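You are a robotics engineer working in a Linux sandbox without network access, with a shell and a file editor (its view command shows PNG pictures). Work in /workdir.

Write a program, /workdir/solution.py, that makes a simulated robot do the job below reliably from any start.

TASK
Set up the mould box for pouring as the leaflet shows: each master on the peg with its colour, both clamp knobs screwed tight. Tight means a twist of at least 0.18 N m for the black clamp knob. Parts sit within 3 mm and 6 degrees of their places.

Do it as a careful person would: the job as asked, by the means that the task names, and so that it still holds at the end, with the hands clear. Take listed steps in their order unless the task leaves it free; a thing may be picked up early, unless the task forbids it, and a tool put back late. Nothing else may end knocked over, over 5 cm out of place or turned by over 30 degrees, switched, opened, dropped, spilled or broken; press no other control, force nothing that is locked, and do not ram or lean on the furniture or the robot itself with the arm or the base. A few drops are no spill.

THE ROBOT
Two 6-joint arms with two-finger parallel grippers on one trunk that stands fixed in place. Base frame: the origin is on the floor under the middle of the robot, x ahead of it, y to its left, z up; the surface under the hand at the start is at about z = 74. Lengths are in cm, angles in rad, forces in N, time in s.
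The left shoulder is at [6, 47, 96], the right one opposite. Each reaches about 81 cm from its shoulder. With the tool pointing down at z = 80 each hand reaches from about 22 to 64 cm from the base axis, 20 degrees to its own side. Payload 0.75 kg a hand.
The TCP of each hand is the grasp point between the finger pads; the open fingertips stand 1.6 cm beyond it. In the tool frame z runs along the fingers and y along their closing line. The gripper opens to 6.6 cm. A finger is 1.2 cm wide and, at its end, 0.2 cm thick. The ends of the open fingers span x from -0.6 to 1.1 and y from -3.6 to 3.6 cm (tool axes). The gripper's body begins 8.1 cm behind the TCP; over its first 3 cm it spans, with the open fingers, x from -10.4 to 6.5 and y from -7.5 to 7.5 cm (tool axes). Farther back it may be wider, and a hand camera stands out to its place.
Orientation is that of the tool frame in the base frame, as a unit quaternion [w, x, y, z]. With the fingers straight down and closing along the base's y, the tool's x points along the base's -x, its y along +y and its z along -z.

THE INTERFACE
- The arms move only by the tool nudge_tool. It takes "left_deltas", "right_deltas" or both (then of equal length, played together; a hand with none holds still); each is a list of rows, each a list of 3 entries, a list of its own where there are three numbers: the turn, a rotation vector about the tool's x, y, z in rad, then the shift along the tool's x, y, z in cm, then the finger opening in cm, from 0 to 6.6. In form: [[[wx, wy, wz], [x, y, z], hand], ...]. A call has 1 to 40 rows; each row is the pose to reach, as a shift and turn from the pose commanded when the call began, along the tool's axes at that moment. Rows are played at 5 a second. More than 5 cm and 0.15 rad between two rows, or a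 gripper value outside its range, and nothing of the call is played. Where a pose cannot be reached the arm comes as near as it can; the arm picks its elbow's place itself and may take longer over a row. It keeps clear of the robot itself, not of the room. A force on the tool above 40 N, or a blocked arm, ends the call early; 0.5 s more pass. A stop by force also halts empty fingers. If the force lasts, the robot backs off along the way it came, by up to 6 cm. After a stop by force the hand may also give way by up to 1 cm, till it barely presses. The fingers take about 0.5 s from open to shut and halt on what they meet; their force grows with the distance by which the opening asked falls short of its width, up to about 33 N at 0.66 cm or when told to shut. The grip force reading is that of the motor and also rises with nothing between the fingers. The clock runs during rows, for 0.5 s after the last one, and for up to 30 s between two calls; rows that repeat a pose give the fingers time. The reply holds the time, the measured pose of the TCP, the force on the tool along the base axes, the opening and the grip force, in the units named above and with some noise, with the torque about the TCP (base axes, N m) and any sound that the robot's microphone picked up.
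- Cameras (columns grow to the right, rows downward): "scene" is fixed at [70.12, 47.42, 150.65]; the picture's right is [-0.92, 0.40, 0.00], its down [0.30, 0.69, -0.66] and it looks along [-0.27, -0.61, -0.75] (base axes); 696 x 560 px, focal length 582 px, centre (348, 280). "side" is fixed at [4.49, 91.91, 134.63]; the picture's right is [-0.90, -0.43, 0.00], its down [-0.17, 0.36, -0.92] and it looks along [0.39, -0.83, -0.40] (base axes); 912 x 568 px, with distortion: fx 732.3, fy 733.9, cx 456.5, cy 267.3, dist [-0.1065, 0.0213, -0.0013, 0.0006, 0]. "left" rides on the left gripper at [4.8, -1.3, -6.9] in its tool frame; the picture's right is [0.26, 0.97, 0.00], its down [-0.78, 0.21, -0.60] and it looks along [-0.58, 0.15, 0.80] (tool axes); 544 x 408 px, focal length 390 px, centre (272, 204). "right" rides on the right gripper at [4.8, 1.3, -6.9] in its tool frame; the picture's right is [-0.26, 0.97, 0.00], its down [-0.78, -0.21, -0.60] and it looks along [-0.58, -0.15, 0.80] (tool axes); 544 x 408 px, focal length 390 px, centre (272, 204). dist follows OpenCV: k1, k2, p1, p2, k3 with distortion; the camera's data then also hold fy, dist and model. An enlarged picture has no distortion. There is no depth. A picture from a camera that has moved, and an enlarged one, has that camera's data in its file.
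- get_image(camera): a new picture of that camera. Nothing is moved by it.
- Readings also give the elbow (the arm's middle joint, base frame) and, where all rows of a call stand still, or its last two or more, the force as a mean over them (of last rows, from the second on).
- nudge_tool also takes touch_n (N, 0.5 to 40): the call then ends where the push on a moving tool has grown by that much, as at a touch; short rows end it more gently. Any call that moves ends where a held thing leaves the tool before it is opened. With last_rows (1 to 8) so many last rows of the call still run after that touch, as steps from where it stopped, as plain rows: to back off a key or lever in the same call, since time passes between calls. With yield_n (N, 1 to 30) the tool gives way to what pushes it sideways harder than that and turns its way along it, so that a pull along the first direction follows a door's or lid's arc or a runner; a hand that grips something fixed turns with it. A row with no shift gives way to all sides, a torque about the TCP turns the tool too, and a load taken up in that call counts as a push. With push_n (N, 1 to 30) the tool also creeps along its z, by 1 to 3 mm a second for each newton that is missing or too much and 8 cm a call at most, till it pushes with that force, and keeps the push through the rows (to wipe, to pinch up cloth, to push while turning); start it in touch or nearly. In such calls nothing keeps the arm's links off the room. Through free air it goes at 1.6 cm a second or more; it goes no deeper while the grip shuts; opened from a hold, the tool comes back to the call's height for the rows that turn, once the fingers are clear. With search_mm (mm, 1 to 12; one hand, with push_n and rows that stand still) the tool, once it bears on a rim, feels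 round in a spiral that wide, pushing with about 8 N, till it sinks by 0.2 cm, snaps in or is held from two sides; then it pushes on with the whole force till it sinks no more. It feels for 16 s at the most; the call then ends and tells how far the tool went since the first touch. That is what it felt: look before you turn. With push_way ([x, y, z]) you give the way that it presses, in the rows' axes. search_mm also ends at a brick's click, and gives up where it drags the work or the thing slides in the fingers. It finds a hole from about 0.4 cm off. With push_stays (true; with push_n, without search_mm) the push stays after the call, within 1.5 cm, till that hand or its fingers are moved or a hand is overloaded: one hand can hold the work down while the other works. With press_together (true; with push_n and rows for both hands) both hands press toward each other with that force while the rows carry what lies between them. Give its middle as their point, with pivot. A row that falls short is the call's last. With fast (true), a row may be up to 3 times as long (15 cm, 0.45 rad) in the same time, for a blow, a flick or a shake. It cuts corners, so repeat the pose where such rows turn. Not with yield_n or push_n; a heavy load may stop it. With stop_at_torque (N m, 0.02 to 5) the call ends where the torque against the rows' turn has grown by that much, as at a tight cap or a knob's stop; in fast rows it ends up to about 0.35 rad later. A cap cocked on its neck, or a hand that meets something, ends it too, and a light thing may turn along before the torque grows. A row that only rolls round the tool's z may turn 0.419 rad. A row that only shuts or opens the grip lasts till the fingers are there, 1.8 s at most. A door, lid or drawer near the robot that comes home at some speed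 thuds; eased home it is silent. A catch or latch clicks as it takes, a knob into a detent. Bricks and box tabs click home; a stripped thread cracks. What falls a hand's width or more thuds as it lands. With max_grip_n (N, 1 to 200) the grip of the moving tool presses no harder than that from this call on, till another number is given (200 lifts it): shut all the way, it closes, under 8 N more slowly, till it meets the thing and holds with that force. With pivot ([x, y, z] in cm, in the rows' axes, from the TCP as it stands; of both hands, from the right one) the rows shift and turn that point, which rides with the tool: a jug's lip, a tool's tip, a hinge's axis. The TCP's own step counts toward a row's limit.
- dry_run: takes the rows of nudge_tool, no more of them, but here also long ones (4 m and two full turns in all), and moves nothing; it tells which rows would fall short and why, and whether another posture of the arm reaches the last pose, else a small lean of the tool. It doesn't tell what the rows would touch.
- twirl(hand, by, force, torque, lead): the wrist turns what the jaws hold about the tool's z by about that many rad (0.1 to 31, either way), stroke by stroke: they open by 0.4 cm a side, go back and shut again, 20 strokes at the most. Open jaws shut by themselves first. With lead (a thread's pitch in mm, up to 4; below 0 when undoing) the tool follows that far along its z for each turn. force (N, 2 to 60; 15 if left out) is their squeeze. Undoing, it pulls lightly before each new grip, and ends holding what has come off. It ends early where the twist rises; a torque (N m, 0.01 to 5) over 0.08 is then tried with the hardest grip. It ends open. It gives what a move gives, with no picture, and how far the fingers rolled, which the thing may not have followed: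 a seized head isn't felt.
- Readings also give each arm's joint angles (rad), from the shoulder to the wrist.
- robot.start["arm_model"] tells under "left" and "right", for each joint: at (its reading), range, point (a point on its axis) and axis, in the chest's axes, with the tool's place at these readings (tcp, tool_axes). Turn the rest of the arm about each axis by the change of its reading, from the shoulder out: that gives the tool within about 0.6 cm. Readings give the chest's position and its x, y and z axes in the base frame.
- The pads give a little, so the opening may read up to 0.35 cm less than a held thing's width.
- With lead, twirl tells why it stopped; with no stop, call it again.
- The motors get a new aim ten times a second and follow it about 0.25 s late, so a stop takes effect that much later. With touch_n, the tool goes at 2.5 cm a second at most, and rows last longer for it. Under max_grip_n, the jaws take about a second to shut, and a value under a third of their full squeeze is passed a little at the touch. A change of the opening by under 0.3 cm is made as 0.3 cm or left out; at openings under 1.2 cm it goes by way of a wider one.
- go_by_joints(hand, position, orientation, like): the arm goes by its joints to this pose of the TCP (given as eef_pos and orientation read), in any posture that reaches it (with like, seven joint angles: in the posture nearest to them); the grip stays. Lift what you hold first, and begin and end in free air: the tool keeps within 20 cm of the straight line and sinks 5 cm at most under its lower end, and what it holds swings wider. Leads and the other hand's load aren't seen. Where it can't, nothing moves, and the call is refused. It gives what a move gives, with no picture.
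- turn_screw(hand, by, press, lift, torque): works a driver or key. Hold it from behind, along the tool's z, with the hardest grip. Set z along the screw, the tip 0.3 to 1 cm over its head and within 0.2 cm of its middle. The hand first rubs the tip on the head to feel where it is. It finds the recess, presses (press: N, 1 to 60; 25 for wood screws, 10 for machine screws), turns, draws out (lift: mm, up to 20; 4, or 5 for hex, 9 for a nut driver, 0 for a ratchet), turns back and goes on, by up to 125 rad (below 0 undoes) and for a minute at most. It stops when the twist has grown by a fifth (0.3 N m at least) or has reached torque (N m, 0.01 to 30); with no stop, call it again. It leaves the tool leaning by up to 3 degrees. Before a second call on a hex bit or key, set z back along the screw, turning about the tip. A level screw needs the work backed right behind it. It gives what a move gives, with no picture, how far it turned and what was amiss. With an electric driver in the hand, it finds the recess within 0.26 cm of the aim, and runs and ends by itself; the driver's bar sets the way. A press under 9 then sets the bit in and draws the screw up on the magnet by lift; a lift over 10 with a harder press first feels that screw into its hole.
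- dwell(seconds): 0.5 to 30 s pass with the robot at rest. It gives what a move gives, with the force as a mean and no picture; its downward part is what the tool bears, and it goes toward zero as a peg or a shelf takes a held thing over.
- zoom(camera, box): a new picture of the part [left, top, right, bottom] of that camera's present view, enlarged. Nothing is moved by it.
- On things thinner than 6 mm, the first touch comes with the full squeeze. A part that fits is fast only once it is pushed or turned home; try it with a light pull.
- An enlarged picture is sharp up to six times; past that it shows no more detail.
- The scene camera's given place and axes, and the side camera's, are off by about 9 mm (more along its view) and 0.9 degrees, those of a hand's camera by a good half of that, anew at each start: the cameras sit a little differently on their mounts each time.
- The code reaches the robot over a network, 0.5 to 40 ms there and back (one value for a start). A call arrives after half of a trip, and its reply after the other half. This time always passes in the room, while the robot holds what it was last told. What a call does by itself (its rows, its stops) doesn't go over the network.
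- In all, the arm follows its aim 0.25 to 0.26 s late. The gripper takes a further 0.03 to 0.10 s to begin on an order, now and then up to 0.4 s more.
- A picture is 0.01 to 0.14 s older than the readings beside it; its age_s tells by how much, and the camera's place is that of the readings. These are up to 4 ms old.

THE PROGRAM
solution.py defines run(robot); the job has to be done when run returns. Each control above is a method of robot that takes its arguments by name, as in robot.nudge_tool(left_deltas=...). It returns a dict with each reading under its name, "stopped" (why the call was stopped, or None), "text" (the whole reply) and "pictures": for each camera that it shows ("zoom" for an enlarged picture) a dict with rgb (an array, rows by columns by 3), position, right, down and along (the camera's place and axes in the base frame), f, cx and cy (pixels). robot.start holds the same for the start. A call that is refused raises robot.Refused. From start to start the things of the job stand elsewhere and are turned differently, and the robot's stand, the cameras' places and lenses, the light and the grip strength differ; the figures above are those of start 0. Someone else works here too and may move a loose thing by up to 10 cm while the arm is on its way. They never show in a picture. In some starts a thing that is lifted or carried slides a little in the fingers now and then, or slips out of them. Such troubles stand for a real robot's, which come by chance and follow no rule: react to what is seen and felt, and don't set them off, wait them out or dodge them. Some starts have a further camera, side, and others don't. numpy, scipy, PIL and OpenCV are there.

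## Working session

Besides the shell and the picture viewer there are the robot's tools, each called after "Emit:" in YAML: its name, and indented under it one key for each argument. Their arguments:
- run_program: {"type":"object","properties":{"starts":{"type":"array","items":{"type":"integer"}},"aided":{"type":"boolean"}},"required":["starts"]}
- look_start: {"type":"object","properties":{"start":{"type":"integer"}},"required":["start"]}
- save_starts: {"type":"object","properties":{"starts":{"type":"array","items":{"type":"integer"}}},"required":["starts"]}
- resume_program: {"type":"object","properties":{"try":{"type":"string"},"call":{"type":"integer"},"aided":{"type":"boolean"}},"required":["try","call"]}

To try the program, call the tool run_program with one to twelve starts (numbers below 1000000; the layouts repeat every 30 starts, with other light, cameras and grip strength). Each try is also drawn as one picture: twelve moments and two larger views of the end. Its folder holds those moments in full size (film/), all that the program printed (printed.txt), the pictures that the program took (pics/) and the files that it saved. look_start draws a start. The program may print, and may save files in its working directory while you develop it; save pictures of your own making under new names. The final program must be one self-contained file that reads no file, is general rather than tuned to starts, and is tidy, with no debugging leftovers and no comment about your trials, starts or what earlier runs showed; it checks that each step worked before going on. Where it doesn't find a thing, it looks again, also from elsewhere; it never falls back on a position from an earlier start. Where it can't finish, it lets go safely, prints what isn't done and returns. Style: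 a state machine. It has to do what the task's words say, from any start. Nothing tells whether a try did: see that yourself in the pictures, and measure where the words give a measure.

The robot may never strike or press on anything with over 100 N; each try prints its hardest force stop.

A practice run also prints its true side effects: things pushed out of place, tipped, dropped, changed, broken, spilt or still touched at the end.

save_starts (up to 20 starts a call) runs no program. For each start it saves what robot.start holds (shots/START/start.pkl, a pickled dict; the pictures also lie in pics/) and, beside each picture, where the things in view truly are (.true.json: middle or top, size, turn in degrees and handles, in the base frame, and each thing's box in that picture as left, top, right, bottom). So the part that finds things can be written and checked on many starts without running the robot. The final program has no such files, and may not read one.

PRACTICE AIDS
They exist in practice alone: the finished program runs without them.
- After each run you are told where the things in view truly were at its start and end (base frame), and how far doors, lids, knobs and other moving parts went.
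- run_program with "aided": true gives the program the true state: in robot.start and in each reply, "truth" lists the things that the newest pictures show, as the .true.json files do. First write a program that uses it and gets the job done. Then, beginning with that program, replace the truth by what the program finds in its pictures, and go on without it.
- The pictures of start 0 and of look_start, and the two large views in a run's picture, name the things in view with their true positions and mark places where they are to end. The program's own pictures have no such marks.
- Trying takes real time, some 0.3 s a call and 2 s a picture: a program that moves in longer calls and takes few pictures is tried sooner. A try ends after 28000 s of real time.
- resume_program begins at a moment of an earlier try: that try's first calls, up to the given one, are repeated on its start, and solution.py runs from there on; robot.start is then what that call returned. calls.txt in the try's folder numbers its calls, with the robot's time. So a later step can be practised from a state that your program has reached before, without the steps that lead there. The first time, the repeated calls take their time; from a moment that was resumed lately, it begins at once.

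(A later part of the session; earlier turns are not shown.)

```bash
cd /workdir/dev; cat p0_head.py p1_solid.py p2_shapes.py
```

```text
"""Sets up the mould box: masters, long walls, short walls, clamp cross, knobs, pouring cup.

Lengths are in cm, angles in rad, forces in N. Poses are 4 x 4 matrices in the robot's base frame.
"""
import collections
import contextlib
import copy
import functools
import itertools

import cv2
import numpy as np
from scipy.linalg import block_diag
from scipy.spatial import ConvexHull
from scipy.spatial.transform import Rotation

DEG = np.pi / 180
UP = np.array([0.0, 0.0, 1.0])


# ---------------------------------------------------------------- poses

def turn(vector):
    return cv2.Rodrigues(np.asarray(vector, float))[0]


def rotvec(R):
    return Rotation.from_matrix(R).as_rotvec()


def pose(p=(0, 0, 0), R=None):
    T = np.eye(4)
    T[:3, 3] = p
    if R is not None:
        T[:3, :3] = R
    return T


def flat(x, y, z, yaw=0.0):
    return pose((x, y, z), turn(yaw * UP))


def inverse(T):
    return pose(-T[:3, :3].T @ T[:3, 3], T[:3, :3].T)


def apply(T, X):
    return np.asarray(X, float) @ T[:3, :3].T + T[:3, 3]


def shifted(T, d):
    return pose(T[:3, 3] + d, T[:3, :3])


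def offset(A, B):
    """Shift and turn, in base axes, that take pose B to pose A."""
    return np.r_[A[:3, 3] - B[:3, 3], rotvec(A[:3, :3] @ B[:3, :3].T)]


def moved(T, d):
    return pose(T[:3, 3] + d[:3], turn(d[3:]) @ T[:3, :3])


def carried_over(spread, lever):
    """The covariance of a small motion, taken about a point that far from the one it was given for."""
    L = np.eye(6)
    L[:3, 3:] = np.cross(np.eye(3), lever).T
    return L @ spread @ L.T


def yaw_of(T):
    return np.arctan2(T[1, 0], T[0, 0])


def level(T, z):
    return flat(T[0, 3], T[1, 3], z, yaw_of(T))


def pivoted(T, point, vector):
    """The pose, turned by a rotation vector about a point."""
    return pose(point, turn(vector)) @ shifted(T, -np.asarray(point))


def upright(T, point):
    """The pose, set upright about a point of its own if it leans only a little."""
    return pivoted(T, apply(T, point), np.cross(T[:3, 2], UP)) if T[2, 2] > np.cos(10 * DEG) else T


def wrap(angle, period=2 * np.pi):
    return (angle + period / 2) % period - period / 2


def norm(v):
    return float(np.linalg.norm(v))


def unit(v):
    return np.asarray(v, float) / (np.linalg.norm(v, axis=-1, keepdims=True) + 1e-12)


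# ---------------------------------------------------------------- shapes

# Each material is told from its surroundings by one of two mixes of log R, G, B that rise by about 1 on it.
# Where two materials meet, the one listed first gives the contrast.
CONTRAST = {
    'red': [(1.2, -1.2, 0.0)],
    'blue': [(-1.6, 0.0, 1.6), (-0.8, -0.3, 0.3)],
    'green': [(-1.6, 3.2, -1.6)],
    'orange': [(1.1, -0.3, -0.8)],
    'yellow': [(0.0, 1.3, -1.3)],
    'black': [(-0.5, -0.5, -0.5)],
    'finger': [(-0.4, -0.4, -0.4)],
    'grey': [(-1.4, -0.6, 0.2), (-5.5, 0.0, 5.5)],
    'plate': [(-3.2, 0.0, 3.2)],
    'steel': [(0.0, 0.0, 0.0)],
}
MATERIALS = list(CONTRAST)
MIX = np.array([(mixes[0], mixes[-1]) for mixes in CONTRAST.values()], np.float32).transpose(0, 2, 1)
NOTHING = len(MATERIALS)


class Solid:
    """A convex piece of one material. Its outline counts with the given weight."""

    def __init__(self, material, points, weight=1.0):
        self.material = MATERIALS.index(material)
        self.weight = weight
        self.points = np.asarray(points, float)
        hull = ConvexHull(self.points)
        faces = hull.equations
        i, j = np.nonzero(np.arange(len(faces))[:, None] < hull.neighbors)
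        k = hull.neighbors[i, j]
        sharp = (faces[i, :3] * faces[k, :3]).sum(1) < 1 - 1e-8
        i, j, k = i[sharp], j[sharp], k[sharp]
        self.ends = self.points[hull.simplices[i, (j + 1) % 3]], self.points[hull.simplices[i, (j + 2) % 3]]
        self.sides = faces[i], faces[k]
        self.planes = np.unique(faces.round(5), axis=0)
        self.low, self.high = self.points.min(0), self.points.max(0)

    def moved(self, T, weight):
        return Solid(MATERIALS[self.material], apply(T, self.points), self.weight * weight)

    def height(self, points):
        """How far all these points lie outside one and the same face."""
        return (points @ self.planes[:, :3].T + self.planes[:, 3]).min(0).max()

    def distance(self, origin, rays):
        """How far along each ray the solid begins; infinite where the ray misses it."""
        height = self.planes[:, :3] @ origin + self.planes[:, 3]
        slope = rays @ self.planes[:, :3].T
        t = -height / np.where(np.abs(slope) < 1e-12, 1e-12, slope)
        enter = np.where(slope < 0, t, 0).max(1)
        leave = np.where(slope >= 0, t, np.inf).min(1)
        return np.where(enter < leave, enter, np.inf)


def clearance(bodies, others):
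    """A lower bound of the distance between two lists of (solids, pose); below zero where they may overlap."""
    least = 3.0
    for solids, A in bodies:
        for obstacles, B in others:
            T = inverse(B) @ A
            for a in solids:
                points = apply(T, a.points)
                low, high = points.min(0), points.max(0)
                for b in obstacles:
                    gap = max((low - b.high).max(), (b.low - high).max())
                    if gap < least:
                        least = min(least, max(gap, b.height(points), a.height(apply(inverse(T), b.points))))
    return least


def block(material, xs, ys, zs, weight=1.0):
    return Solid(material, [(x, y, z) for x in xs for y in ys for z in zs], weight)


def lathe(material, profile, x=0.0, y=0.0, weight=1.0, facets=32):
    angles = np.arange(facets) * 2 * np.pi / facets
    return Solid(material, [(x + r * np.cos(a), y + r * np.sin(a), z) for r, z in profile for a in angles], weight)


def turned(material, profile, **options):
    """A body of revolution that need not be convex, as a stack of frustums."""
    return [lathe(material, pair, **options) for pair in zip(profile, profile[1:])]


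@functools.lru_cache(maxsize=None)
def finger_solids(opening):
    """Both fingers in the tool frame."""
    tip = np.array([(-0.065, 0, 1.6), (0.925, 0, 1.6), (-0.065, 0.177, 1.6), (0.925, 0.177, 1.6)])
    foot = np.array([(-2.3, 0.62, -4.5), (2.62, 0.62, -4.5), (-2.01, 2.5, -4.5), (2.1, 2.904, -4.5)])
    waist = 0.85 * tip + 0.15 * foot
    root = [(x, y, z) for x, z in ((-1.8, -3.3), (2.1, -3.3), (-2.7, -6.5), (3.1, -4.6), (3.1, -6.5)) for y in (0.85, 2.9)]
    return [Solid('finger', [(x, side * (y + opening / 2), z) for x, y, z in points], weight)
            for side in (-1, 1) for points, weight in (([*tip, *waist], 1.0), ([*waist, *foot], 1.0), (root, 0.0))]


HAND_BODY = [block('finger', (-3.2, 6.0), (-7.5, 7.5), (-15, -8.1)), block('finger', (-10.6, -3.2), (-2.6, 2.6), (-15, -8.1)),
             block('finger', (3.8, 6.5), (-2.4, 2.4), (-9, -6.2))]
ROLLING_HAND = [lathe('finger', [(11, -18), (11, -8.1)], facets=12)]


def nominal_mount(side):
    """The hand camera's pose in the tool frame, as built."""
    s = 1 if side == 'left' else -1
    axes = np.array([[0.2563 * s, -0.7757, -0.5767], [0.9666, 0.2057 * s, 0.1529 * s], [0, -0.5966, 0.8025]])
    return pose((4.8, -1.29 * s, -6.95), Rotation.from_matrix(axes).as_matrix())


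# The base's frame: origin in the middle of the plate's top, x from the grey peg to the yellow one.
TABLE, TRAY, PLATE = 74.0, 74.4, 75.4
PEG_X, PEG_TOP, POST_TOP, WALL_TOP = 3.42, 0.92, 4.44, 5.2
ROD_X, ROD_TOP, CROSS_TOP = 8.45, 7.4, 6.0
LONG_SLOT, SHORT_SLOT = 3.83, 6.045


def base_solids():
    solids = [block('plate', (-10.32, 10.32), (-6.6, 6.6), (-0.02, 0), 0.3),
              lathe('red', [(1.44, 0), (1.44, 0.05)]), lathe('yellow', [(1.44, 0), (1.44, 0.05)], PEG_X),
              lathe('grey', [(1.44, 0), (1.44, 0.05)], -PEG_X, weight=0)]
    post = [((4.975, 5.726), (2.762, 3.504)), ((4.975, 6.82), (4.156, 4.604)),
            ((6.364, 6.82), (2.762, 4.604)), ((5.567, 6.82), (3.35, 4.604))]
    for sx in (-1, 1):
        for sy in (-1, 1):
            solids += [block('black', np.multiply(xs, sx), np.multiply(ys, sy), (0, POST_TOP)) for xs, ys in post]
        solids += [lathe('steel', [(0.5, 0), (0.5, WALL_TOP)], sx * ROD_X, weight=0, facets=12),
                   lathe('steel', [(0.3, WALL_TOP), (0.3, ROD_TOP)], sx * ROD_X, weight=0, facets=12)]
    return solids + [lathe('steel', [(0.4, 0), (0.4, PEG_TOP)], x, weight=0, facets=12) for x in (-PEG_X, 0, PEG_X)]


def knob_solids():
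    """A brass hub under a grip that is round below and has six lobes on top."""
    rings = [(0.6, 1.366, 1.415), (1.525, 1.278, 1.46), (1.6, 1.214, 1.396)]
    lobe = [(-0.4, 0.06), (-0.22, 0.61), (-0.08, 1), (0.08, 1), (0.22, 0.61), (0.4, 0.06)]
    solids = [lathe('black', [(valley, z) for z, valley, _ in rings])]
    for k in range(3):
        points = [(valley + share * (tip - valley), a + n * np.pi / 3, z)
                  for z, valley, tip in rings for n in (k, k + 3) for a, share in lobe]
        solids.append(Solid('black', [(r * np.cos(a), r * np.sin(a), z) for r, a, z in points]))
    return solids + [lathe('steel', [(0.68, 0), (0.68, 0.6)], weight=0, facets=12)]


# A part's frame: origin in the middle of its underside, z up, x along its length.
SHAPES = {
    'base': base_solids(),
    'grey master': turned('grey', [(1.16, 0), (1.186, 0.7), (1.113, 1.4), (0.894, 2.0), (0.623, 2.5), (0.443, 2.775),
                                   (0.596, 2.975), (0.596, 3.5)]),
    'red master': [lathe('red', [(1.145, 0), (1.137, 0.9), (1.079, 1.5), (0.928, 2.1), (0.75, 2.6), (0.537, 3.0),
                                 (0.348, 3.3), (0.08, 3.58)])],
    'yellow master': [lathe('yellow', [(0.91, 0), (0.91, 0.55)]),
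                      lathe('yellow', [(0.91, 0.5), (1.121, 0.751), (1.121, 2.59), (0.988, 3.0), (0.72, 3.3), (0.3, 3.5)])],
    'long wall': [block('blue', (-5.45, 5.45), (-0.25, 0.25), (0, WALL_TOP))],
    'short wall': [block('blue', (-3.24, 3.24), (-0.25, 0.25), (0, WALL_TOP))],
    'cross': [block('green', (-9.72, 9.72), (-1.4, 1.4), (0, 0.78)), block('green', (-1.09, 1.09), (-4.41, 4.41), (0, 0.78))],
    'knob': knob_solids(),
    'cup': [lathe('orange', [(0.75, 0), (0.75, 1.17)]), lathe('orange', [(1.34, 1.17), (1.34, 1.49)]),
            lathe('orange', [(1.34, 1.49), (2.097, 2.645), (2.097, 3.6)])],
}
```

```bash
cd /workdir/dev; cat p3_vision.py
```

```text
# ---------------------------------------------------------------- pictures

WIDE = (20, 10, 5, 3, 3)


class View:
    """A picture with its camera's pose, and the bodies that ride in front of that camera."""

    def __init__(self, picture, T, fixed):
        self.rgb = np.asarray(picture['rgb'], np.float32)
        self.size = np.array(self.rgb.shape[1::-1])
        self.f = float(picture['f'])
        self.centre = np.array([picture['cx'], picture['cy']]) - 0.5
        self.T, self.fixed = T, fixed

    def project(self, X):
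        """Pixels and depths of points."""
        P = (np.atleast_2d(X) - self.T[:3, 3]) @ self.T[:3, :3]
        return self.centre + self.f * P[:, :2] / np.maximum(P[:, 2:], 1e-3), P[:, 2]

    def rays(self, pixels):
        d = (np.atleast_2d(pixels) - self.centre) / self.f
        return np.c_[d, np.ones(len(d))] @ self.T[:3, :3].T

    def on_level(self, pixels, z):
        rays = self.rays(pixels)
        return self.T[:3, 3] + rays * ((z - self.T[2, 3]) / rays[:, 2:])

    def holds(self, pixels, margin=0):
        return ((pixels >= margin) & (pixels <= self.size - 1 - margin)).all(-1)

    def cast(self, pixels, bodies):
        """Depth and material of the nearest solid at these pixels."""
        rays = self.rays(pixels)
        depth = np.full(len(rays), np.inf)
        material = np.full(len(rays), NOTHING)
        for solids, T in bodies:
            origin, local = apply(inverse(T), self.T[:3, 3]), rays @ T[:3, :3]
            for solid in solids:
                corners, z = self.project(apply(T, solid.points))
                near = np.nonzero(((pixels >= corners.min(0)) & (pixels <= corners.max(0))).all(1) | (z.min() < 0.1))[0]
                if len(near):
                    t = solid.distance(origin, local[near])
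                    first = t < depth[near]
                    depth[near[first]], material[near[first]] = t[first], solid.material
        return depth, material

    def hidden(self):
        """Mask of the pixels that the hands cover."""
        coarse = np.mgrid[0:self.size[1]:4, 0:self.size[0]:4][::-1].transpose(1, 2, 0)
        covered = self.cast(coarse.reshape(-1, 2) + 1.5, self.fixed)[1].reshape(coarse.shape[:2]) != NOTHING
        return cv2.resize(cv2.dilate(covered.astype(np.uint8), np.ones((3, 3))), tuple(self.size)) > 0

    def logs(self):
        """The smoothed picture in log R, G, B, undefined behind the hands."""
        return np.where(self.hidden[..., None], np.float32('nan'), np.log(cv2.GaussianBlur(self.rgb, (0, 0), 1.2) + 12))

    def coloured(self, material):
        """Mask of the pixels that have a material's colour."""
        red, yellow = self.logs[..., 0] - self.logs[..., 1], self.logs[..., 1] - self.logs[..., 2]
        if material in ('grey', 'black'):
            light = np.nan_to_num(self.logs.mean(2))
            dark = cv2.morphologyEx(light, cv2.MORPH_CLOSE, np.ones((int(self.f / 6),) * 2)) - light
            return (np.abs(red) < 0.16) & (np.abs(yellow) < 0.2) & (dark > 0.25)
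        return {'red': (red > 0.5) & (yellow < 0.42), 'orange': (red > 0.4) & (yellow > 0.42),
                'yellow': (red < 0.35) & (yellow > 0.5), 'green': (red < -0.2) & (yellow > 0.08),
                'blue': (red < -0.12) & (yellow < -0.12)}[material]

    def sample(self, pixels):
        pixels = pixels.astype(np.float32)
        return cv2.remap(self.rgb, pixels[..., 0], pixels[..., 1], cv2.INTER_LINEAR, borderMode=cv2.BORDER_REPLICATE)


class Outline:
    """Points on the visible outline of a body in one view, each with the contrast expected across it."""

    def __init__(self, view, solids, T, others=(), spacing=4.0, margin=4):
        self.view = view
        eye = apply(inverse(T), view.T[:3, 3])
        rows = [np.zeros((0, 11))]
        for solid in solids:
            if solid.weight > 0:
                rows.append(self.rim(solid, T, eye, spacing))
        rows = np.vstack(rows)
        X = apply(T, rows[:, :3])
        pixel, depth = view.project(X)
        along = unit(view.project(X + 0.01 * rows[:, 3:6] @ T[:3, :3].T)[0] - pixel)
        normal = along[:, ::-1] * [1, -1]
        outward = view.project(X + 0.01 * rows[:, 6:9] @ T[:3, :3].T)[0] - pixel
        normal *= np.sign((normal * outward).sum(1))[:, None]
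        keep = view.holds(pixel, margin) & (depth > 1)
        rows, pixel, normal, depth = rows[keep], pixel[keep], normal[keep], depth[keep]
        scene = [(solids, T), *others, *view.fixed]
        probes = np.vstack([pixel - 0.3 * normal, pixel - 2.5 * normal, pixel + 0.7 * normal, pixel + 3 * normal])
        far, seen = (a.reshape(4, -1) for a in view.cast(probes, scene))
        own = rows[:, 9].astype(int)
        keep = (seen[0] == own) & (seen[1] == own) & (seen[2] != own) & (seen[3] == seen[2]) & (far[2] > depth - 0.25)
        keep &= seen[2] != MATERIALS.index('finger')
        keep &= (seen[2] != MATERIALS.index('steel')) | (own < MATERIALS.index('black'))
        self.points, self.weight = rows[keep, :3], rows[keep, 10]
        self.pixel, self.normal = pixel[keep], normal[keep]
        own, beyond = own[keep], seen[2][keep]
        self.mix = np.where((own < beyond)[:, None, None], MIX[own], -MIX[np.minimum(beyond, NOTHING - 1)])

    def rim(self, solid, T, eye, spacing):
        """Evenly spread points of a solid's silhouette: place, tangent, outward way, material, weight."""
        first, second = solid.sides
        edge = (first[:, :3] @ eye + first[:, 3] > 0) != (second[:, :3] @ eye + second[:, 3] > 0)
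        a, b = solid.ends[0][edge], solid.ends[1][edge]
        ends = [self.view.project(apply(T, e))[0] for e in (a, b)]
        length = np.minimum(np.linalg.norm(ends[0] - ends[1], axis=1), 1500) + 1e-6
        total = np.cumsum(length)
        at = np.arange(spacing / 2, length.sum(), spacing)
        i = np.searchsorted(total, at)
        share = ((total[i] - at) / length[i])[:, None]
        outward = unit(first[edge, :3] + second[edge, :3])
        return np.c_[a[i] * share + b[i] * (1 - share), unit(b - a)[i], outward[i],
                     np.full(len(i), solid.material), np.full(len(i), solid.weight)]

    def search(self, reach):
        """Finds, across the outline, the edges in the picture that have the expected contrast."""
        steps = np.arange(-reach - 4, reach + 5)
        line = self.pixel[:, None] + steps[None, :, None] * self.normal[:, None]
        side = (self.normal[:, ::-1] * [1, -1])[:, None]
        colour = sum(self.view.sample(line + k * side) for k in (-1, 0, 1)) / 3
        smooth = (colour[:, :-2] + 2 * colour[:, 1:-1] + colour[:, 2:]) / 4
        slope = np.linalg.norm(smooth[:, 2:] - smooth[:, :-2], axis=2)
        slope /= 2 + 0.12 * np.minimum(smooth[:, 1:-1].mean(2), 100)
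        tone = np.log(colour + 12) @ self.mix
        drop = (tone[:, 1:-7] + tone[:, 2:-6] - tone[:, 6:-2] - tone[:, 7:-1]).max(2) / 2
        before, here, after = slope[:, 1:-3], slope[:, 2:-2], slope[:, 3:-1]
        peak = (here > before) & (here >= after) & self.view.holds(line[:, 4:-4], 2)
        self.strength = np.clip((drop - 0.15) / 0.6, 0, 1) * np.minimum(here, 1) * peak
        self.edges = steps[4:-4] + 0.5 * (before - after) / np.minimum(before - 2 * here + after, -1e-6) * peak

    def follow(self, T):
        """For the body at T: how far each point has moved outward, and the slope of that by the pose."""
        X = apply(T, self.points)
        pixel, depth = self.view.project(X)
        aside = (self.normal * (pixel - self.view.centre)).sum(1)
        slope = (np.c_[self.view.f * self.normal, -aside] / depth[:, None]) @ self.view.T[:3, :3].T
        return ((pixel - self.pixel) * self.normal).sum(1), np.c_[slope, np.cross(X - T[:3, 3], slope)]

    def match(self, T, scale):
        """For the body at T: the gap to the likeliest edge, how much it counts, and its slope by the pose."""
        shift, slope = self.follow(T)
        gaps = self.edges - shift[:, None]
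        merit = self.strength / (1 + (gaps / scale) ** 2) ** 2
        best = np.arange(len(gaps)), merit.argmax(1)
        return gaps[best], merit[best], slope


def scales(reach):
    """The shrinking gaps, in pixels, within which an edge counts while a fit settles."""
    return np.geomspace(reach * 0.8, max(reach / 4, 1.2), 7)


class Fit:
    """Pose of a body that best explains its outline in a view, given a guess and that guess's spread."""

    def __init__(self, view, solids, guess, spread, others=(), reaches=WIDE, start=None):
        prior = np.diag(1 / np.square(spread)) if np.ndim(spread) == 1 else np.linalg.inv(spread)
        self.view, self.T = view, guess if start is None else start
        self.information, self.support, self.count = prior, 0.0, 0
        for reach in reaches:
            outline = Outline(view, solids, self.T, others)
            if not len(outline.points):
                return
            outline.search(reach)
            for scale in scales(reach):
                gap, merit, slope = outline.match(self.T, scale)
                weighted = slope.T * merit * outline.weight / scale ** 2
                self.information = weighted @ slope + prior
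                self.T = moved(self.T, np.linalg.solve(self.information, weighted @ gap - prior @ offset(self.T, guess)))
        self.points, self.hits = outline.points, (np.abs(gap) < 1.5) & (merit > 0.08)
        self.count, self.support = len(gap), float(self.hits @ outline.weight / outline.weight.sum())


def best_of(fits):
    return max(fits, key=lambda fit: fit.support, default=None)


def tempered(view, T, information):
    """The factor by which a view's information on a pose shrinks because its errors are not all independent."""
    ray = T[:3, 3] - view.T[:3, 3]
    noise = np.diag(np.square([0.02, 0.02, 0.02, 0.004, 0.004, 0.004]))
    noise[:3, :3] += 0.012 ** 2 * np.outer(ray, ray)
    return np.linalg.inv(np.eye(6) / 0.15 + information @ noise)


class PairFit:
    """Pose of a part from a near and a far view at once, given a guess and that guess's spread.

    The far view may be off against the near one by a motion about the part, slip, whose covariance is doubt.
    """

    LINKS = np.eye(6, 12), np.c_[np.eye(6), np.eye(6)]

    def __init__(self, views, solids, guess, spread, doubt, others):
        self.guess, self.prior, self.x = guess, np.linalg.inv(block_diag(spread, doubt)), np.zeros(12)
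        for reach in WIDE:
            outlines = [Outline(view, solids, moved(guess, link @ self.x), others) for view, link in zip(views, self.LINKS)]
            self.terms = [(outline, link) for outline, link in zip(outlines, self.LINKS) if len(outline.points) >= 8]
            for outline, _ in self.terms:
                outline.search(reach)
            for scale in scales(reach):
                self.step(scale)
        self.step(scale, temper=True)
        self.T, self.slip = moved(guess, self.x[:6]), self.x[6:]
        self.support, self.least = np.mean(self.supports or 0.0), min(self.supports, default=0.0)

    def step(self, scale, temper=False):
        information, pull, self.supports = self.prior.copy(), -self.prior @ self.x, []
        for outline, link in self.terms:
            T = moved(self.guess, link @ self.x)
            gap, merit, slope = outline.match(T, scale)
            weighted = slope.T * merit * outline.weight / scale ** 2
            if temper:
                weighted = tempered(outline.view, T, weighted @ slope) @ weighted
            information += link.T @ weighted @ slope @ link
            pull += link.T @ weighted @ gap
            self.supports.append(np.mean((np.abs(gap) < 1.8) & (merit > 0.04)))
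        self.x += np.linalg.solve(information, pull)


def promise(view, solids, T, others):
    """The information on a body's pose that a view can be expected to give."""
    outline = Outline(view, solids, T, others)
    slope = outline.follow(T)[1] / 1.6
    information = slope.T * outline.weight @ slope
    return tempered(view, T, information) @ information


def sweep(view, solids, guess, radius, yaws=(0.0,), count=3, least=-1.0):
    """The best few poses on a level grid round the guess, by the contrast along the outline."""
    bare = copy.copy(view)
    bare.fixed = []
    pixel_size = max(view.project(guess[:3, 3])[1][0], 5) / view.f
    step = max(4 * pixel_size, radius / 25)
    gap = step / pixel_size
    axis = np.arange(-int(radius / step) - 1, int(radius / step) + 2) * step
    grid = np.array([(x, y, 0) for x in axis for y in axis if np.hypot(x, y) <= radius + step])
    found = []
    for yaw in yaws:
        T = moved(guess, np.array([0, 0, 0, 0, 0, yaw]))
        outline = Outline(bare, solids, T, margin=-2000)
        pick = np.arange(0, len(outline.points), len(outline.points) // 150 + 1)
        if len(pick) < 8:
            continue
        X = apply(T, outline.points[pick])[None] + grid[:, None]
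        pixels = view.project(X.reshape(-1, 3))[0].reshape(len(grid), -1, 2)
        inner, outer = (cv2.remap(view.logs, (pixels + k * outline.normal[pick]).astype(np.float32), None, cv2.INTER_NEAREST,
                                  borderValue=(np.nan,) * 3) for k in (-gap, gap))
        drop = np.clip(np.einsum('gpc,pcm->gpm', inner - outer, outline.mix[pick]).max(2) / 0.7, -0.5, 1)
        score = np.nan_to_num(drop, nan=0.15) @ outline.weight[pick] / outline.weight[pick].sum()
        found += [(score[i], yaw, grid[i], shifted(T, grid[i])) for i in np.argsort(-score)[:60]]
    best = []
    for entry in sorted(found, key=lambda e: -e[0]):
        if len(best) < count and entry[0] > least and all(norm(entry[2] - b[2]) > 3 * step or abs(entry[1] - b[1]) > 0.3 for b in best):
            best.append(entry)
    return [entry[3] for entry in best]


def seeds(view, material, spacing, known):
    """Points over the table where the picture shows a material's colour that the known bodies don't explain."""
    room = cv2.distanceTransform(view.coloured(material).astype(np.uint8), cv2.DIST_L2, 3)
    same = [MATERIALS.index(m) for m in (('grey', 'black', 'steel', 'finger') if material in ('grey', 'black') else (material,))]
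    while room.max() > 1.9:
        pixel = np.array(np.unravel_index(room.argmax(), room.shape)[::-1], float)
        point = view.on_level(pixel, TABLE + 1.8)[0]
        distance = view.project(point)[1][0]
        scale = view.f / np.clip(distance, 10, 80)
        thick = room.max() > scale * (0.15 if spacing > 3 else 0.35)
        fresh = view.cast(pixel[None], known)[1][0] not in same
        cv2.circle(room, (int(pixel[0]), int(pixel[1])), int(scale * (spacing if fresh else 1)), 0, -1)
        if thick and fresh and 5 < distance < 70 and 18.5 < point[0] < 71 and abs(point[1]) < 70:
            yield point


def filling(view, solids, T, others):
    """Which share of a body is in plain view, and which share of that has the body's colour."""
    corners = view.project(apply(T, np.vstack([s.points for s in solids])))[0]
    pixels = np.stack(np.meshgrid(*np.linspace(corners.min(0), corners.max(0), 24).T), -1).reshape(-1, 2)
    depth = view.cast(pixels, [(solids, T)])[0]
    plain = np.isfinite(depth) & view.holds(pixels) & (view.cast(pixels, [*others, *view.fixed])[0] > depth)
    x, y = pixels[plain].round().astype(int).T
    coloured = view.coloured(MATERIALS[solids[0].material])[y, x]
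    return plain.sum() / max(np.isfinite(depth).sum(), 1), coloured.sum() / max(len(x), 1)
```

```bash
cd /workdir/dev; cat p4_arm.py
```

```text
# ---------------------------------------------------------------- arms

class Chain:
    """Kinematics of one arm's six joints."""

    MOVING = [0, 1, 3, 4, 5, 6]
    HAND, SPAN = 20.0, 59.4

    def __init__(self, model, chest):
        self.rest = np.array(model['at'])[self.MOVING]
        self.low, self.high = np.array(model['range'])[self.MOVING].T
        self.points = apply(chest, np.array(model['point'])[self.MOVING])
        self.axes = unit(np.array(model['axis'])[self.MOVING]) @ chest[:3, :3].T
        self.tool = chest @ pose(model['tcp'], Rotation.from_matrix(np.array(model['tool_axes']).T).as_matrix())
        self.shoulder = self.points[1]
        self.sense = np.sign(self.axes[5] @ self.tool[:3, 2])

    def forward(self, q):
        """The tool's pose and its Jacobian."""
        T, points, axes = np.eye(4), [], []
        for point, axis, angle in zip(self.points, self.axes, q - self.rest):
            points.append(apply(T, point))
            axes.append(T[:3, :3] @ axis)
            R = turn(axis * angle)
            T = T @ pose(point - R @ point, R)
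        T = T @ self.tool
        return T, np.c_[np.cross(axes, T[:3, 3] - points), axes].T

    def near(self, T, q):
        """Joint angles for a pose, by Newton's method from q."""
        for _ in range(20):
            X, J = self.forward(q)
            step = np.linalg.solve(J, offset(T, X))
            q = q + step * min(1, 0.5 / (np.abs(step).max() + 1e-12))
            if np.abs(step).max() < 1e-5:
                break
        return q

    def stretch(self, T):
        """Distance from the shoulder to the wrist."""
        return norm(T[:3, 3] - self.HAND * T[:3, 2] - self.shoulder)

    def strain(self, T):
        """A cost that grows as the arm nears its full stretch."""
        return max(self.stretch(T) - 56, 0) ** 2 / 6

    def solve(self, T):
        """Joint angles for a pose with the elbow up and the wrist bent down, or None if it is out of reach."""
        if not 24 < self.stretch(T) < self.SPAN:
            return None
        way = T[:3, 3] - self.HAND * T[:3, 2] - self.shoulder
        home = self.points[4] - self.shoulder
        waist = wrap(np.arctan2(way[1], way[0]) - np.arctan2(home[1], home[0])) * np.sign(self.axes[0, 2])
        q = np.array([self.rest[0] + waist, 0.6, 1.2, 0.0, 1.3, 0.0])
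        X, J = self.forward(q)
        roll = J[3:, 5]
        q[5] = np.arctan2(np.cross(X[:3, 1], T[:3, 1]) @ roll, X[:3, 1] @ T[:3, 1])
        q = self.near(T, q)
        q[5] = wrap(q[5])
        fits = np.abs(offset(T, self.forward(q)[0])).max() < 1e-3 and q[4] > 0.25 and abs(q[3]) < 1.4
        return q if fits and (q > self.low + 0.05).all() and (q < self.high - 0.05).all() else None


class Setback(Exception):
    """A move or a look that did not go as planned."""


class Arm:
    """Moves one arm, making up for the friction in its joints, and takes its pictures."""

    SLACK = np.array([0.16, 0.75, 0.36, 0.22, 0.3, 0.22]) * DEG

    def __init__(self, robot, side):
        self.robot, self.side, self.sign = robot, side, 1 if side == 'left' else -1
        chest = pose(robot.start['chest position'], np.array(robot.start['chest axes']).T)
        self.chain = Chain(robot.start['arm_model'][side], chest)
        self.frame = self.focal = None
        self.mount = nominal_mount(side)
        self.zero = np.zeros(6)
        self.lag = np.zeros(6)
        self.skew = np.zeros(3)
        self.opening = 6.6
        self.read(robot.start)

    def read(self, reply):
        w, x, y, z = reply[self.side + '_orientation']
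        T = pose(reply[self.side + '_eef_pos'], Rotation.from_quat([x, y, z, w]).as_matrix())
        self.q = self.chain.near(T, np.array(reply[self.side + '_joint angles'])[Chain.MOVING])
        self.width = reply[self.side + '_gripper_width']
        self.stopped = reply.get('stopped')
        self.blocked = 'as far as the arm can' in reply.get('text', '')
        self.reply = reply

    @property
    def T(self):
        """Where the tool truly is."""
        return self.chain.forward(self.q + self.zero)[0]

    def joints(self, T):
        q = self.chain.solve(T)
        if q is None:
            raise Setback('a pose is out of reach')
        return q - self.zero

    def within(self, T):
        """The pose, drawn toward the shoulder as far as needed to be in reach."""
        for _ in range(60):
            if self.chain.stretch(T) < Chain.SPAN - 0.05:
                break
            T = shifted(T, 0.3 * unit((self.chain.shoulder - T[:3, 3]) * [1, 1, 0]))
        return T

    def aimed(self, point, T, distance):
        """The tool, turned like T, where its camera sees a point that far off between the open fingers."""
        eye = self.mount[:3, 3]
        return shifted(T, point - apply(T, eye + distance * unit([-4.8, -eye[1], 9.5])))

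    def play(self, aims, opening=None, pressing=False, **options):
        """Commands these joint angles, one row each. lag is how far the command leads the joints."""
        self.opening = self.opening if opening is None else float(np.clip(opening, 0, 6.6))
        aims = list(self.spaced([self.q + self.lag, *aims]))
        for first in range(0, len(aims), 40):
            part = aims[first:first + 40]
            origin = inverse(self.chain.forward(self.q + self.lag)[0])
            steps = [origin @ self.chain.forward(aim)[0] for aim in part]
            rows = [[rotvec(S[:3, :3]).tolist(), S[:3, 3].tolist(), self.opening] for S in steps]
            self.read(self.robot.nudge_tool(**{self.side + '_deltas': rows}, **options))
            self.lag = part[-1] - self.q
            if self.stopped:
                self.lag = np.zeros(6)
                if 'torque' in self.stopped:
                    return
                raise Setback(self.stopped)
            if self.blocked or not pressing:
                self.lag = np.clip(self.lag, -1.2 * self.SLACK, 1.2 * self.SLACK)

    def spaced(self, aims):
        """All but the first of these joint angles, with more in between where a step is too long for a row."""
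        for a, b in zip(aims, aims[1:]):
            d = offset(self.chain.forward(b)[0], self.chain.forward(a)[0])
            count = int(max(norm(d[:3]) / 4.6, norm(d[3:]) / 0.14)) + 1
            yield from np.linspace(a, b, count + 1)[1:]

    def follow(self, path, opening=None, **options):
        """Goes through these joint angles, each command leading by the joint's slack."""
        aims, last, lag = [], self.q, self.lag
        for q in path:
            way = np.clip((q - last) / (0.3 * self.SLACK), -1, 1)
            lag = np.clip(lag + np.abs(way) * (np.sign(way) * 0.9 * self.SLACK - lag), -self.SLACK, self.SLACK)
            aims.append(q + lag)
            last = q
        self.play(aims, opening, **options)

    def line(self, *poses, speed=3.0):
        """Joint angles along straight lines through these poses; speed is in cm a row."""
        path, q, T = [], self.q + self.zero, self.T
        for goal in poses:
            if self.chain.stretch(goal) > Chain.SPAN + 0.7:
                raise Setback('a pose is out of reach')
            d = offset(goal, T)
            count = int(max(norm(d[:3]) / speed, norm(d[3:]) / (0.035 * speed))) + 1
            for k in range(1, count + 1):
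                q = self.chain.near(moved(T, d * k / count), q)
                path.append(q - self.zero)
            T = goal
        return path

    def move(self, *poses, speed=3.0, opening=None, **options):
        self.follow(self.line(*poses, speed=speed), opening, **options)

    def swing(self, T, opening=None, speed=3.6):
        """Goes to a pose by the joints, starting and ending gently."""
        way = self.joints(T) - self.q
        poses = [self.chain.forward(self.q + way * s)[0] for s in np.linspace(0, 1, 13)]
        steps = np.array([offset(a, b) for a, b in zip(poses, poses[1:])])
        count = int(12 * max(np.linalg.norm(steps[:, :3], axis=1).max() / speed,
                             np.linalg.norm(steps[:, 3:], axis=1).max() / 0.125)) + 1
        pace = np.r_[0.5, np.ones(count), 0.6, 0.25] if count > 2 else np.ones(count)
        self.follow([self.q + way * s for s in np.cumsum(pace) / pace.sum()], opening)
        if norm(offset(T, self.T)[:3]) > 3:
            raise Setback('the arm fell short')

    def settle(self, T, tolerance=0.12, tries=4):
        for _ in range(tries):
            d = offset(T, self.T)
            if norm(d[:3]) < tolerance and norm(d[3:]) < 0.7 * DEG:
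                return
            self.move(T)

    def grip(self, opening, **options):
        self.play([self.q + self.lag], opening, pressing=True, **options)

    def drag(self, T):
        """Draws a gripped thing over the table to a pose of the tool."""
        aim = T
        for _ in range(3):
            self.move(aim, speed=1.2, pressing=True)
            short = offset(T, self.T) * [1, 1, 0, 0, 0, 1]
            note('dragged', po(self.T, T), self.reply[self.side + '_force'])  #D
            if norm(short[:2]) < 0.6 and abs(short[5]) < 0.08:
                break
            aim = moved(aim, 0.6 * np.clip(short, [-3, -3, 0, 0, 0, -0.2], [3, 3, 0, 0, 0, 0.2]))
        self.slacken()

    def slacken(self):
        """Takes back the command to where the joints are, so that the hand stays put when it lets go."""
        self.play([self.q + self.lag / 2, self.q])

    def trim(self, held, goal, play, half, tries=14):
        """Lines a held part up, so that lowering the shoulder alone takes it to its goal within the given play.

        The turn about the upright counts by what it shifts at the distance half from the part's middle.
        """
        weight = np.zeros((4, 6))
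        weight[:2, :3] = goal[:3, :2].T / np.array(play)[:, None]
        weight[2, 2], weight[3, 5] = 1000, half / play[1]
        for attempt in range(tries):
            X, J = self.chain.forward(self.q + self.zero)
            part = X @ held
            J[:3] += np.cross(J[3:].T, part[:3, 3] - X[:3, 3]).T
            J, error = weight @ J, weight @ offset(goal, part)
            left = error - J[:, 1] * error[2] / J[2, 1]
            if np.hypot(left[0], abs(left[1]) + abs(left[3])) < 0.6:
                break
            # The waist moves smoothly and the wrist in jerks, so the wrist is used only where needed.
            for joints in ([0, 1], [0, 1, 4], [0, 1, 5], [0, 1, 4, 5]):
                need = np.zeros(6)
                need[joints] = np.linalg.lstsq(J[:, joints], error, rcond=None)[0]
                left = error - J @ need
                if np.hypot(left[0], abs(left[1]) + abs(left[3])) < 0.45:
                    break
            need[1] = 0
            way = np.sign(need)
            lead = np.maximum(way * self.lag + np.minimum(np.abs(need), 0.12 * DEG), np.abs(need) + 0.7 * self.SLACK)
            self.play([self.q + np.where(np.abs(need) > 0.015 * DEG, way * lead, 0.5 * self.lag)], pressing=True)
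        note('trim', attempt, left)  #D

    def lower(self, depth, rows=3):
        """Lowers the tool by the shoulder alone; the other joints stay stuck."""
        lever = self.chain.forward(self.q)[1][2, 1]
        step = np.array([0, 1, 0, 0, 0, 0]) * (-depth / lever)
        lag = np.where(step != 0, np.sign(step) * self.SLACK, 0.3 * self.lag)
        self.play([self.q + lag + step * k / rows for k in range(1, rows + 1)], pressing=True)

    def roll(self, angle):
        """Turns the tool about its own axis; the other joints stay stuck."""
        count = int(abs(angle) / 0.41) + 1
        rows = [[[0, 0, angle * k / count], [0, 0, 0], self.opening] for k in range(1, count + 1)]
        aim = self.q + self.lag + np.array([0, 0, 0, 0, 0, self.chain.sense * angle])
        self.read(self.robot.nudge_tool(**{self.side + '_deltas': rows}))
        self.lag = np.zeros(6) if self.stopped or self.blocked else aim - self.q
        if self.stopped:
            raise Setback(self.stopped)

    @property
    def rolled(self):
        """How far the tool is turned clockwise from the middle of its range."""
        return self.chain.sense * self.q[5]

    @property
    def twist(self):
        """The torque that resists a clockwise turn of the tool."""
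        return -float(np.dot(self.reply[self.side + '_ft_torque'], self.chain.forward(self.q)[0][:3, 2]))

    @property
    def bearing(self):
        """The upward force on the tool."""
        return self.reply[self.side + '_force'][2]

    def look(self, point=None, zoom=1.0):
        """A picture of the hand's camera, enlarged round a point if one is given."""
        if point is None:
            picture = self.robot.get_image(camera=self.side)['pictures'][self.side]
        else:
            size = self.frame
            P = apply(inverse(self.T @ self.mount), point)
            middle = np.clip(size / 2 + self.focal * P[:2] / P[2], size / zoom / 2, size - size / zoom / 2)
            box = np.r_[middle - size / zoom / 2, middle + size / zoom / 2]
            picture = self.robot.zoom(camera=self.side, box=box.tolist())['pictures']['zoom']
        return View(picture, self.T @ self.mount, [(finger_solids(self.width), self.T)])

    def preview(self, T, opening):
        """What the camera would frame with the tool at T."""
        blank = dict(rgb=np.zeros((*self.frame[::-1], 3)), f=self.focal, cx=self.frame[0] / 2, cy=self.frame[1] / 2)
        return View(blank, T @ self.mount, [(finger_solids(opening), T)])

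    def find_mount(self):
        """Finds where the camera sits on the hand, from the outline of the open fingers."""
        view = self.look()
        self.frame, self.focal = view.size, view.f
        view.T, view.fixed = nominal_mount(self.side), []
        fingers = finger_solids(self.width)
        starts = [pose((x, y, z)) for x in (-0.6, 0, 0.6) for y in (-0.25, 0.25) for z in (-0.8, 0, 0.8)]
        fit = best_of(Fit(view, fingers, np.eye(4), [0.5, 0.5, 0.6, 0.006, 0.006, 0.006], (), (30, 14, 6, 3), T) for T in starts)
        self.mount = inverse(fit.T) @ view.T
        note('mount', self.side, offset(fit.T, np.eye(4)), fit.support)  #D
        return fit.support > 0.9


class Calibration:
    """Kalman filter for the zero errors of both arms' joints and the base's place (x, y, yaw)."""

    SLOTS = {'left': slice(0, 6), 'right': slice(6, 12)}

    def __init__(self, arms):
        self.arms = arms
        self.x, self.P = np.zeros(15), np.eye(15)
        for side, arm in arms.items():
            # The errors turn the hand by degrees but shift its fingertips by millimetres only.
            reach = arm.chain.forward(np.array([arm.chain.rest[0], 0.6, 1.2, 0.0, 1.3, 0.0]))[1][:3] / 0.6
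            spread = np.diag(1 / (np.array([2, 1, 1.5, 4, 3, 3]) * DEG) ** 2)
            self.P[self.SLOTS[side], self.SLOTS[side]] = np.linalg.inv(spread + reach.T @ reach)

    def forget_base(self):
        self.P[12:], self.P[:, 12:] = 0, 0
        self.P[12:, 12:] = np.eye(3)

    def learn(self, arm, fit):
        """Takes in a sight of the base from where the arm stands, and returns the base's pose."""
        seen = inverse(arm.T) @ fit.T
        if self.P[12, 12] > 0.9:
            self.x[12:] = *fit.T[:2, 3], yaw_of(fit.T)

        def miss(x):
            return offset(arm.chain.forward(arm.q + x[self.SLOTS[arm.side]])[0] @ seen, flat(x[12], x[13], PLATE, x[14]))

        r = miss(self.x)
        H = np.array([(miss(self.x + 1e-4 * e) - r) / 1e-4 for e in np.eye(15)]).T
        noise = 25 * np.linalg.inv(fit.information) + np.diag(np.r_[0.05, 0.05, 0.05, 0.002, 0.002, 0.002] ** 2)
        S = H @ self.P @ H.T + noise
        note('learn', arm.side, r * [1, 1, 1, 57, 57, 57], 'chi', r @ np.linalg.solve(S, r))  #D
        gain = self.P @ H.T @ np.linalg.inv(S)
        self.x -= gain @ r
        self.P -= gain @ H @ self.P
        for side, each in self.arms.items():
            each.zero = self.x[self.SLOTS[side]].copy()
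        return flat(self.x[12], self.x[13], PLATE, self.x[14])
```

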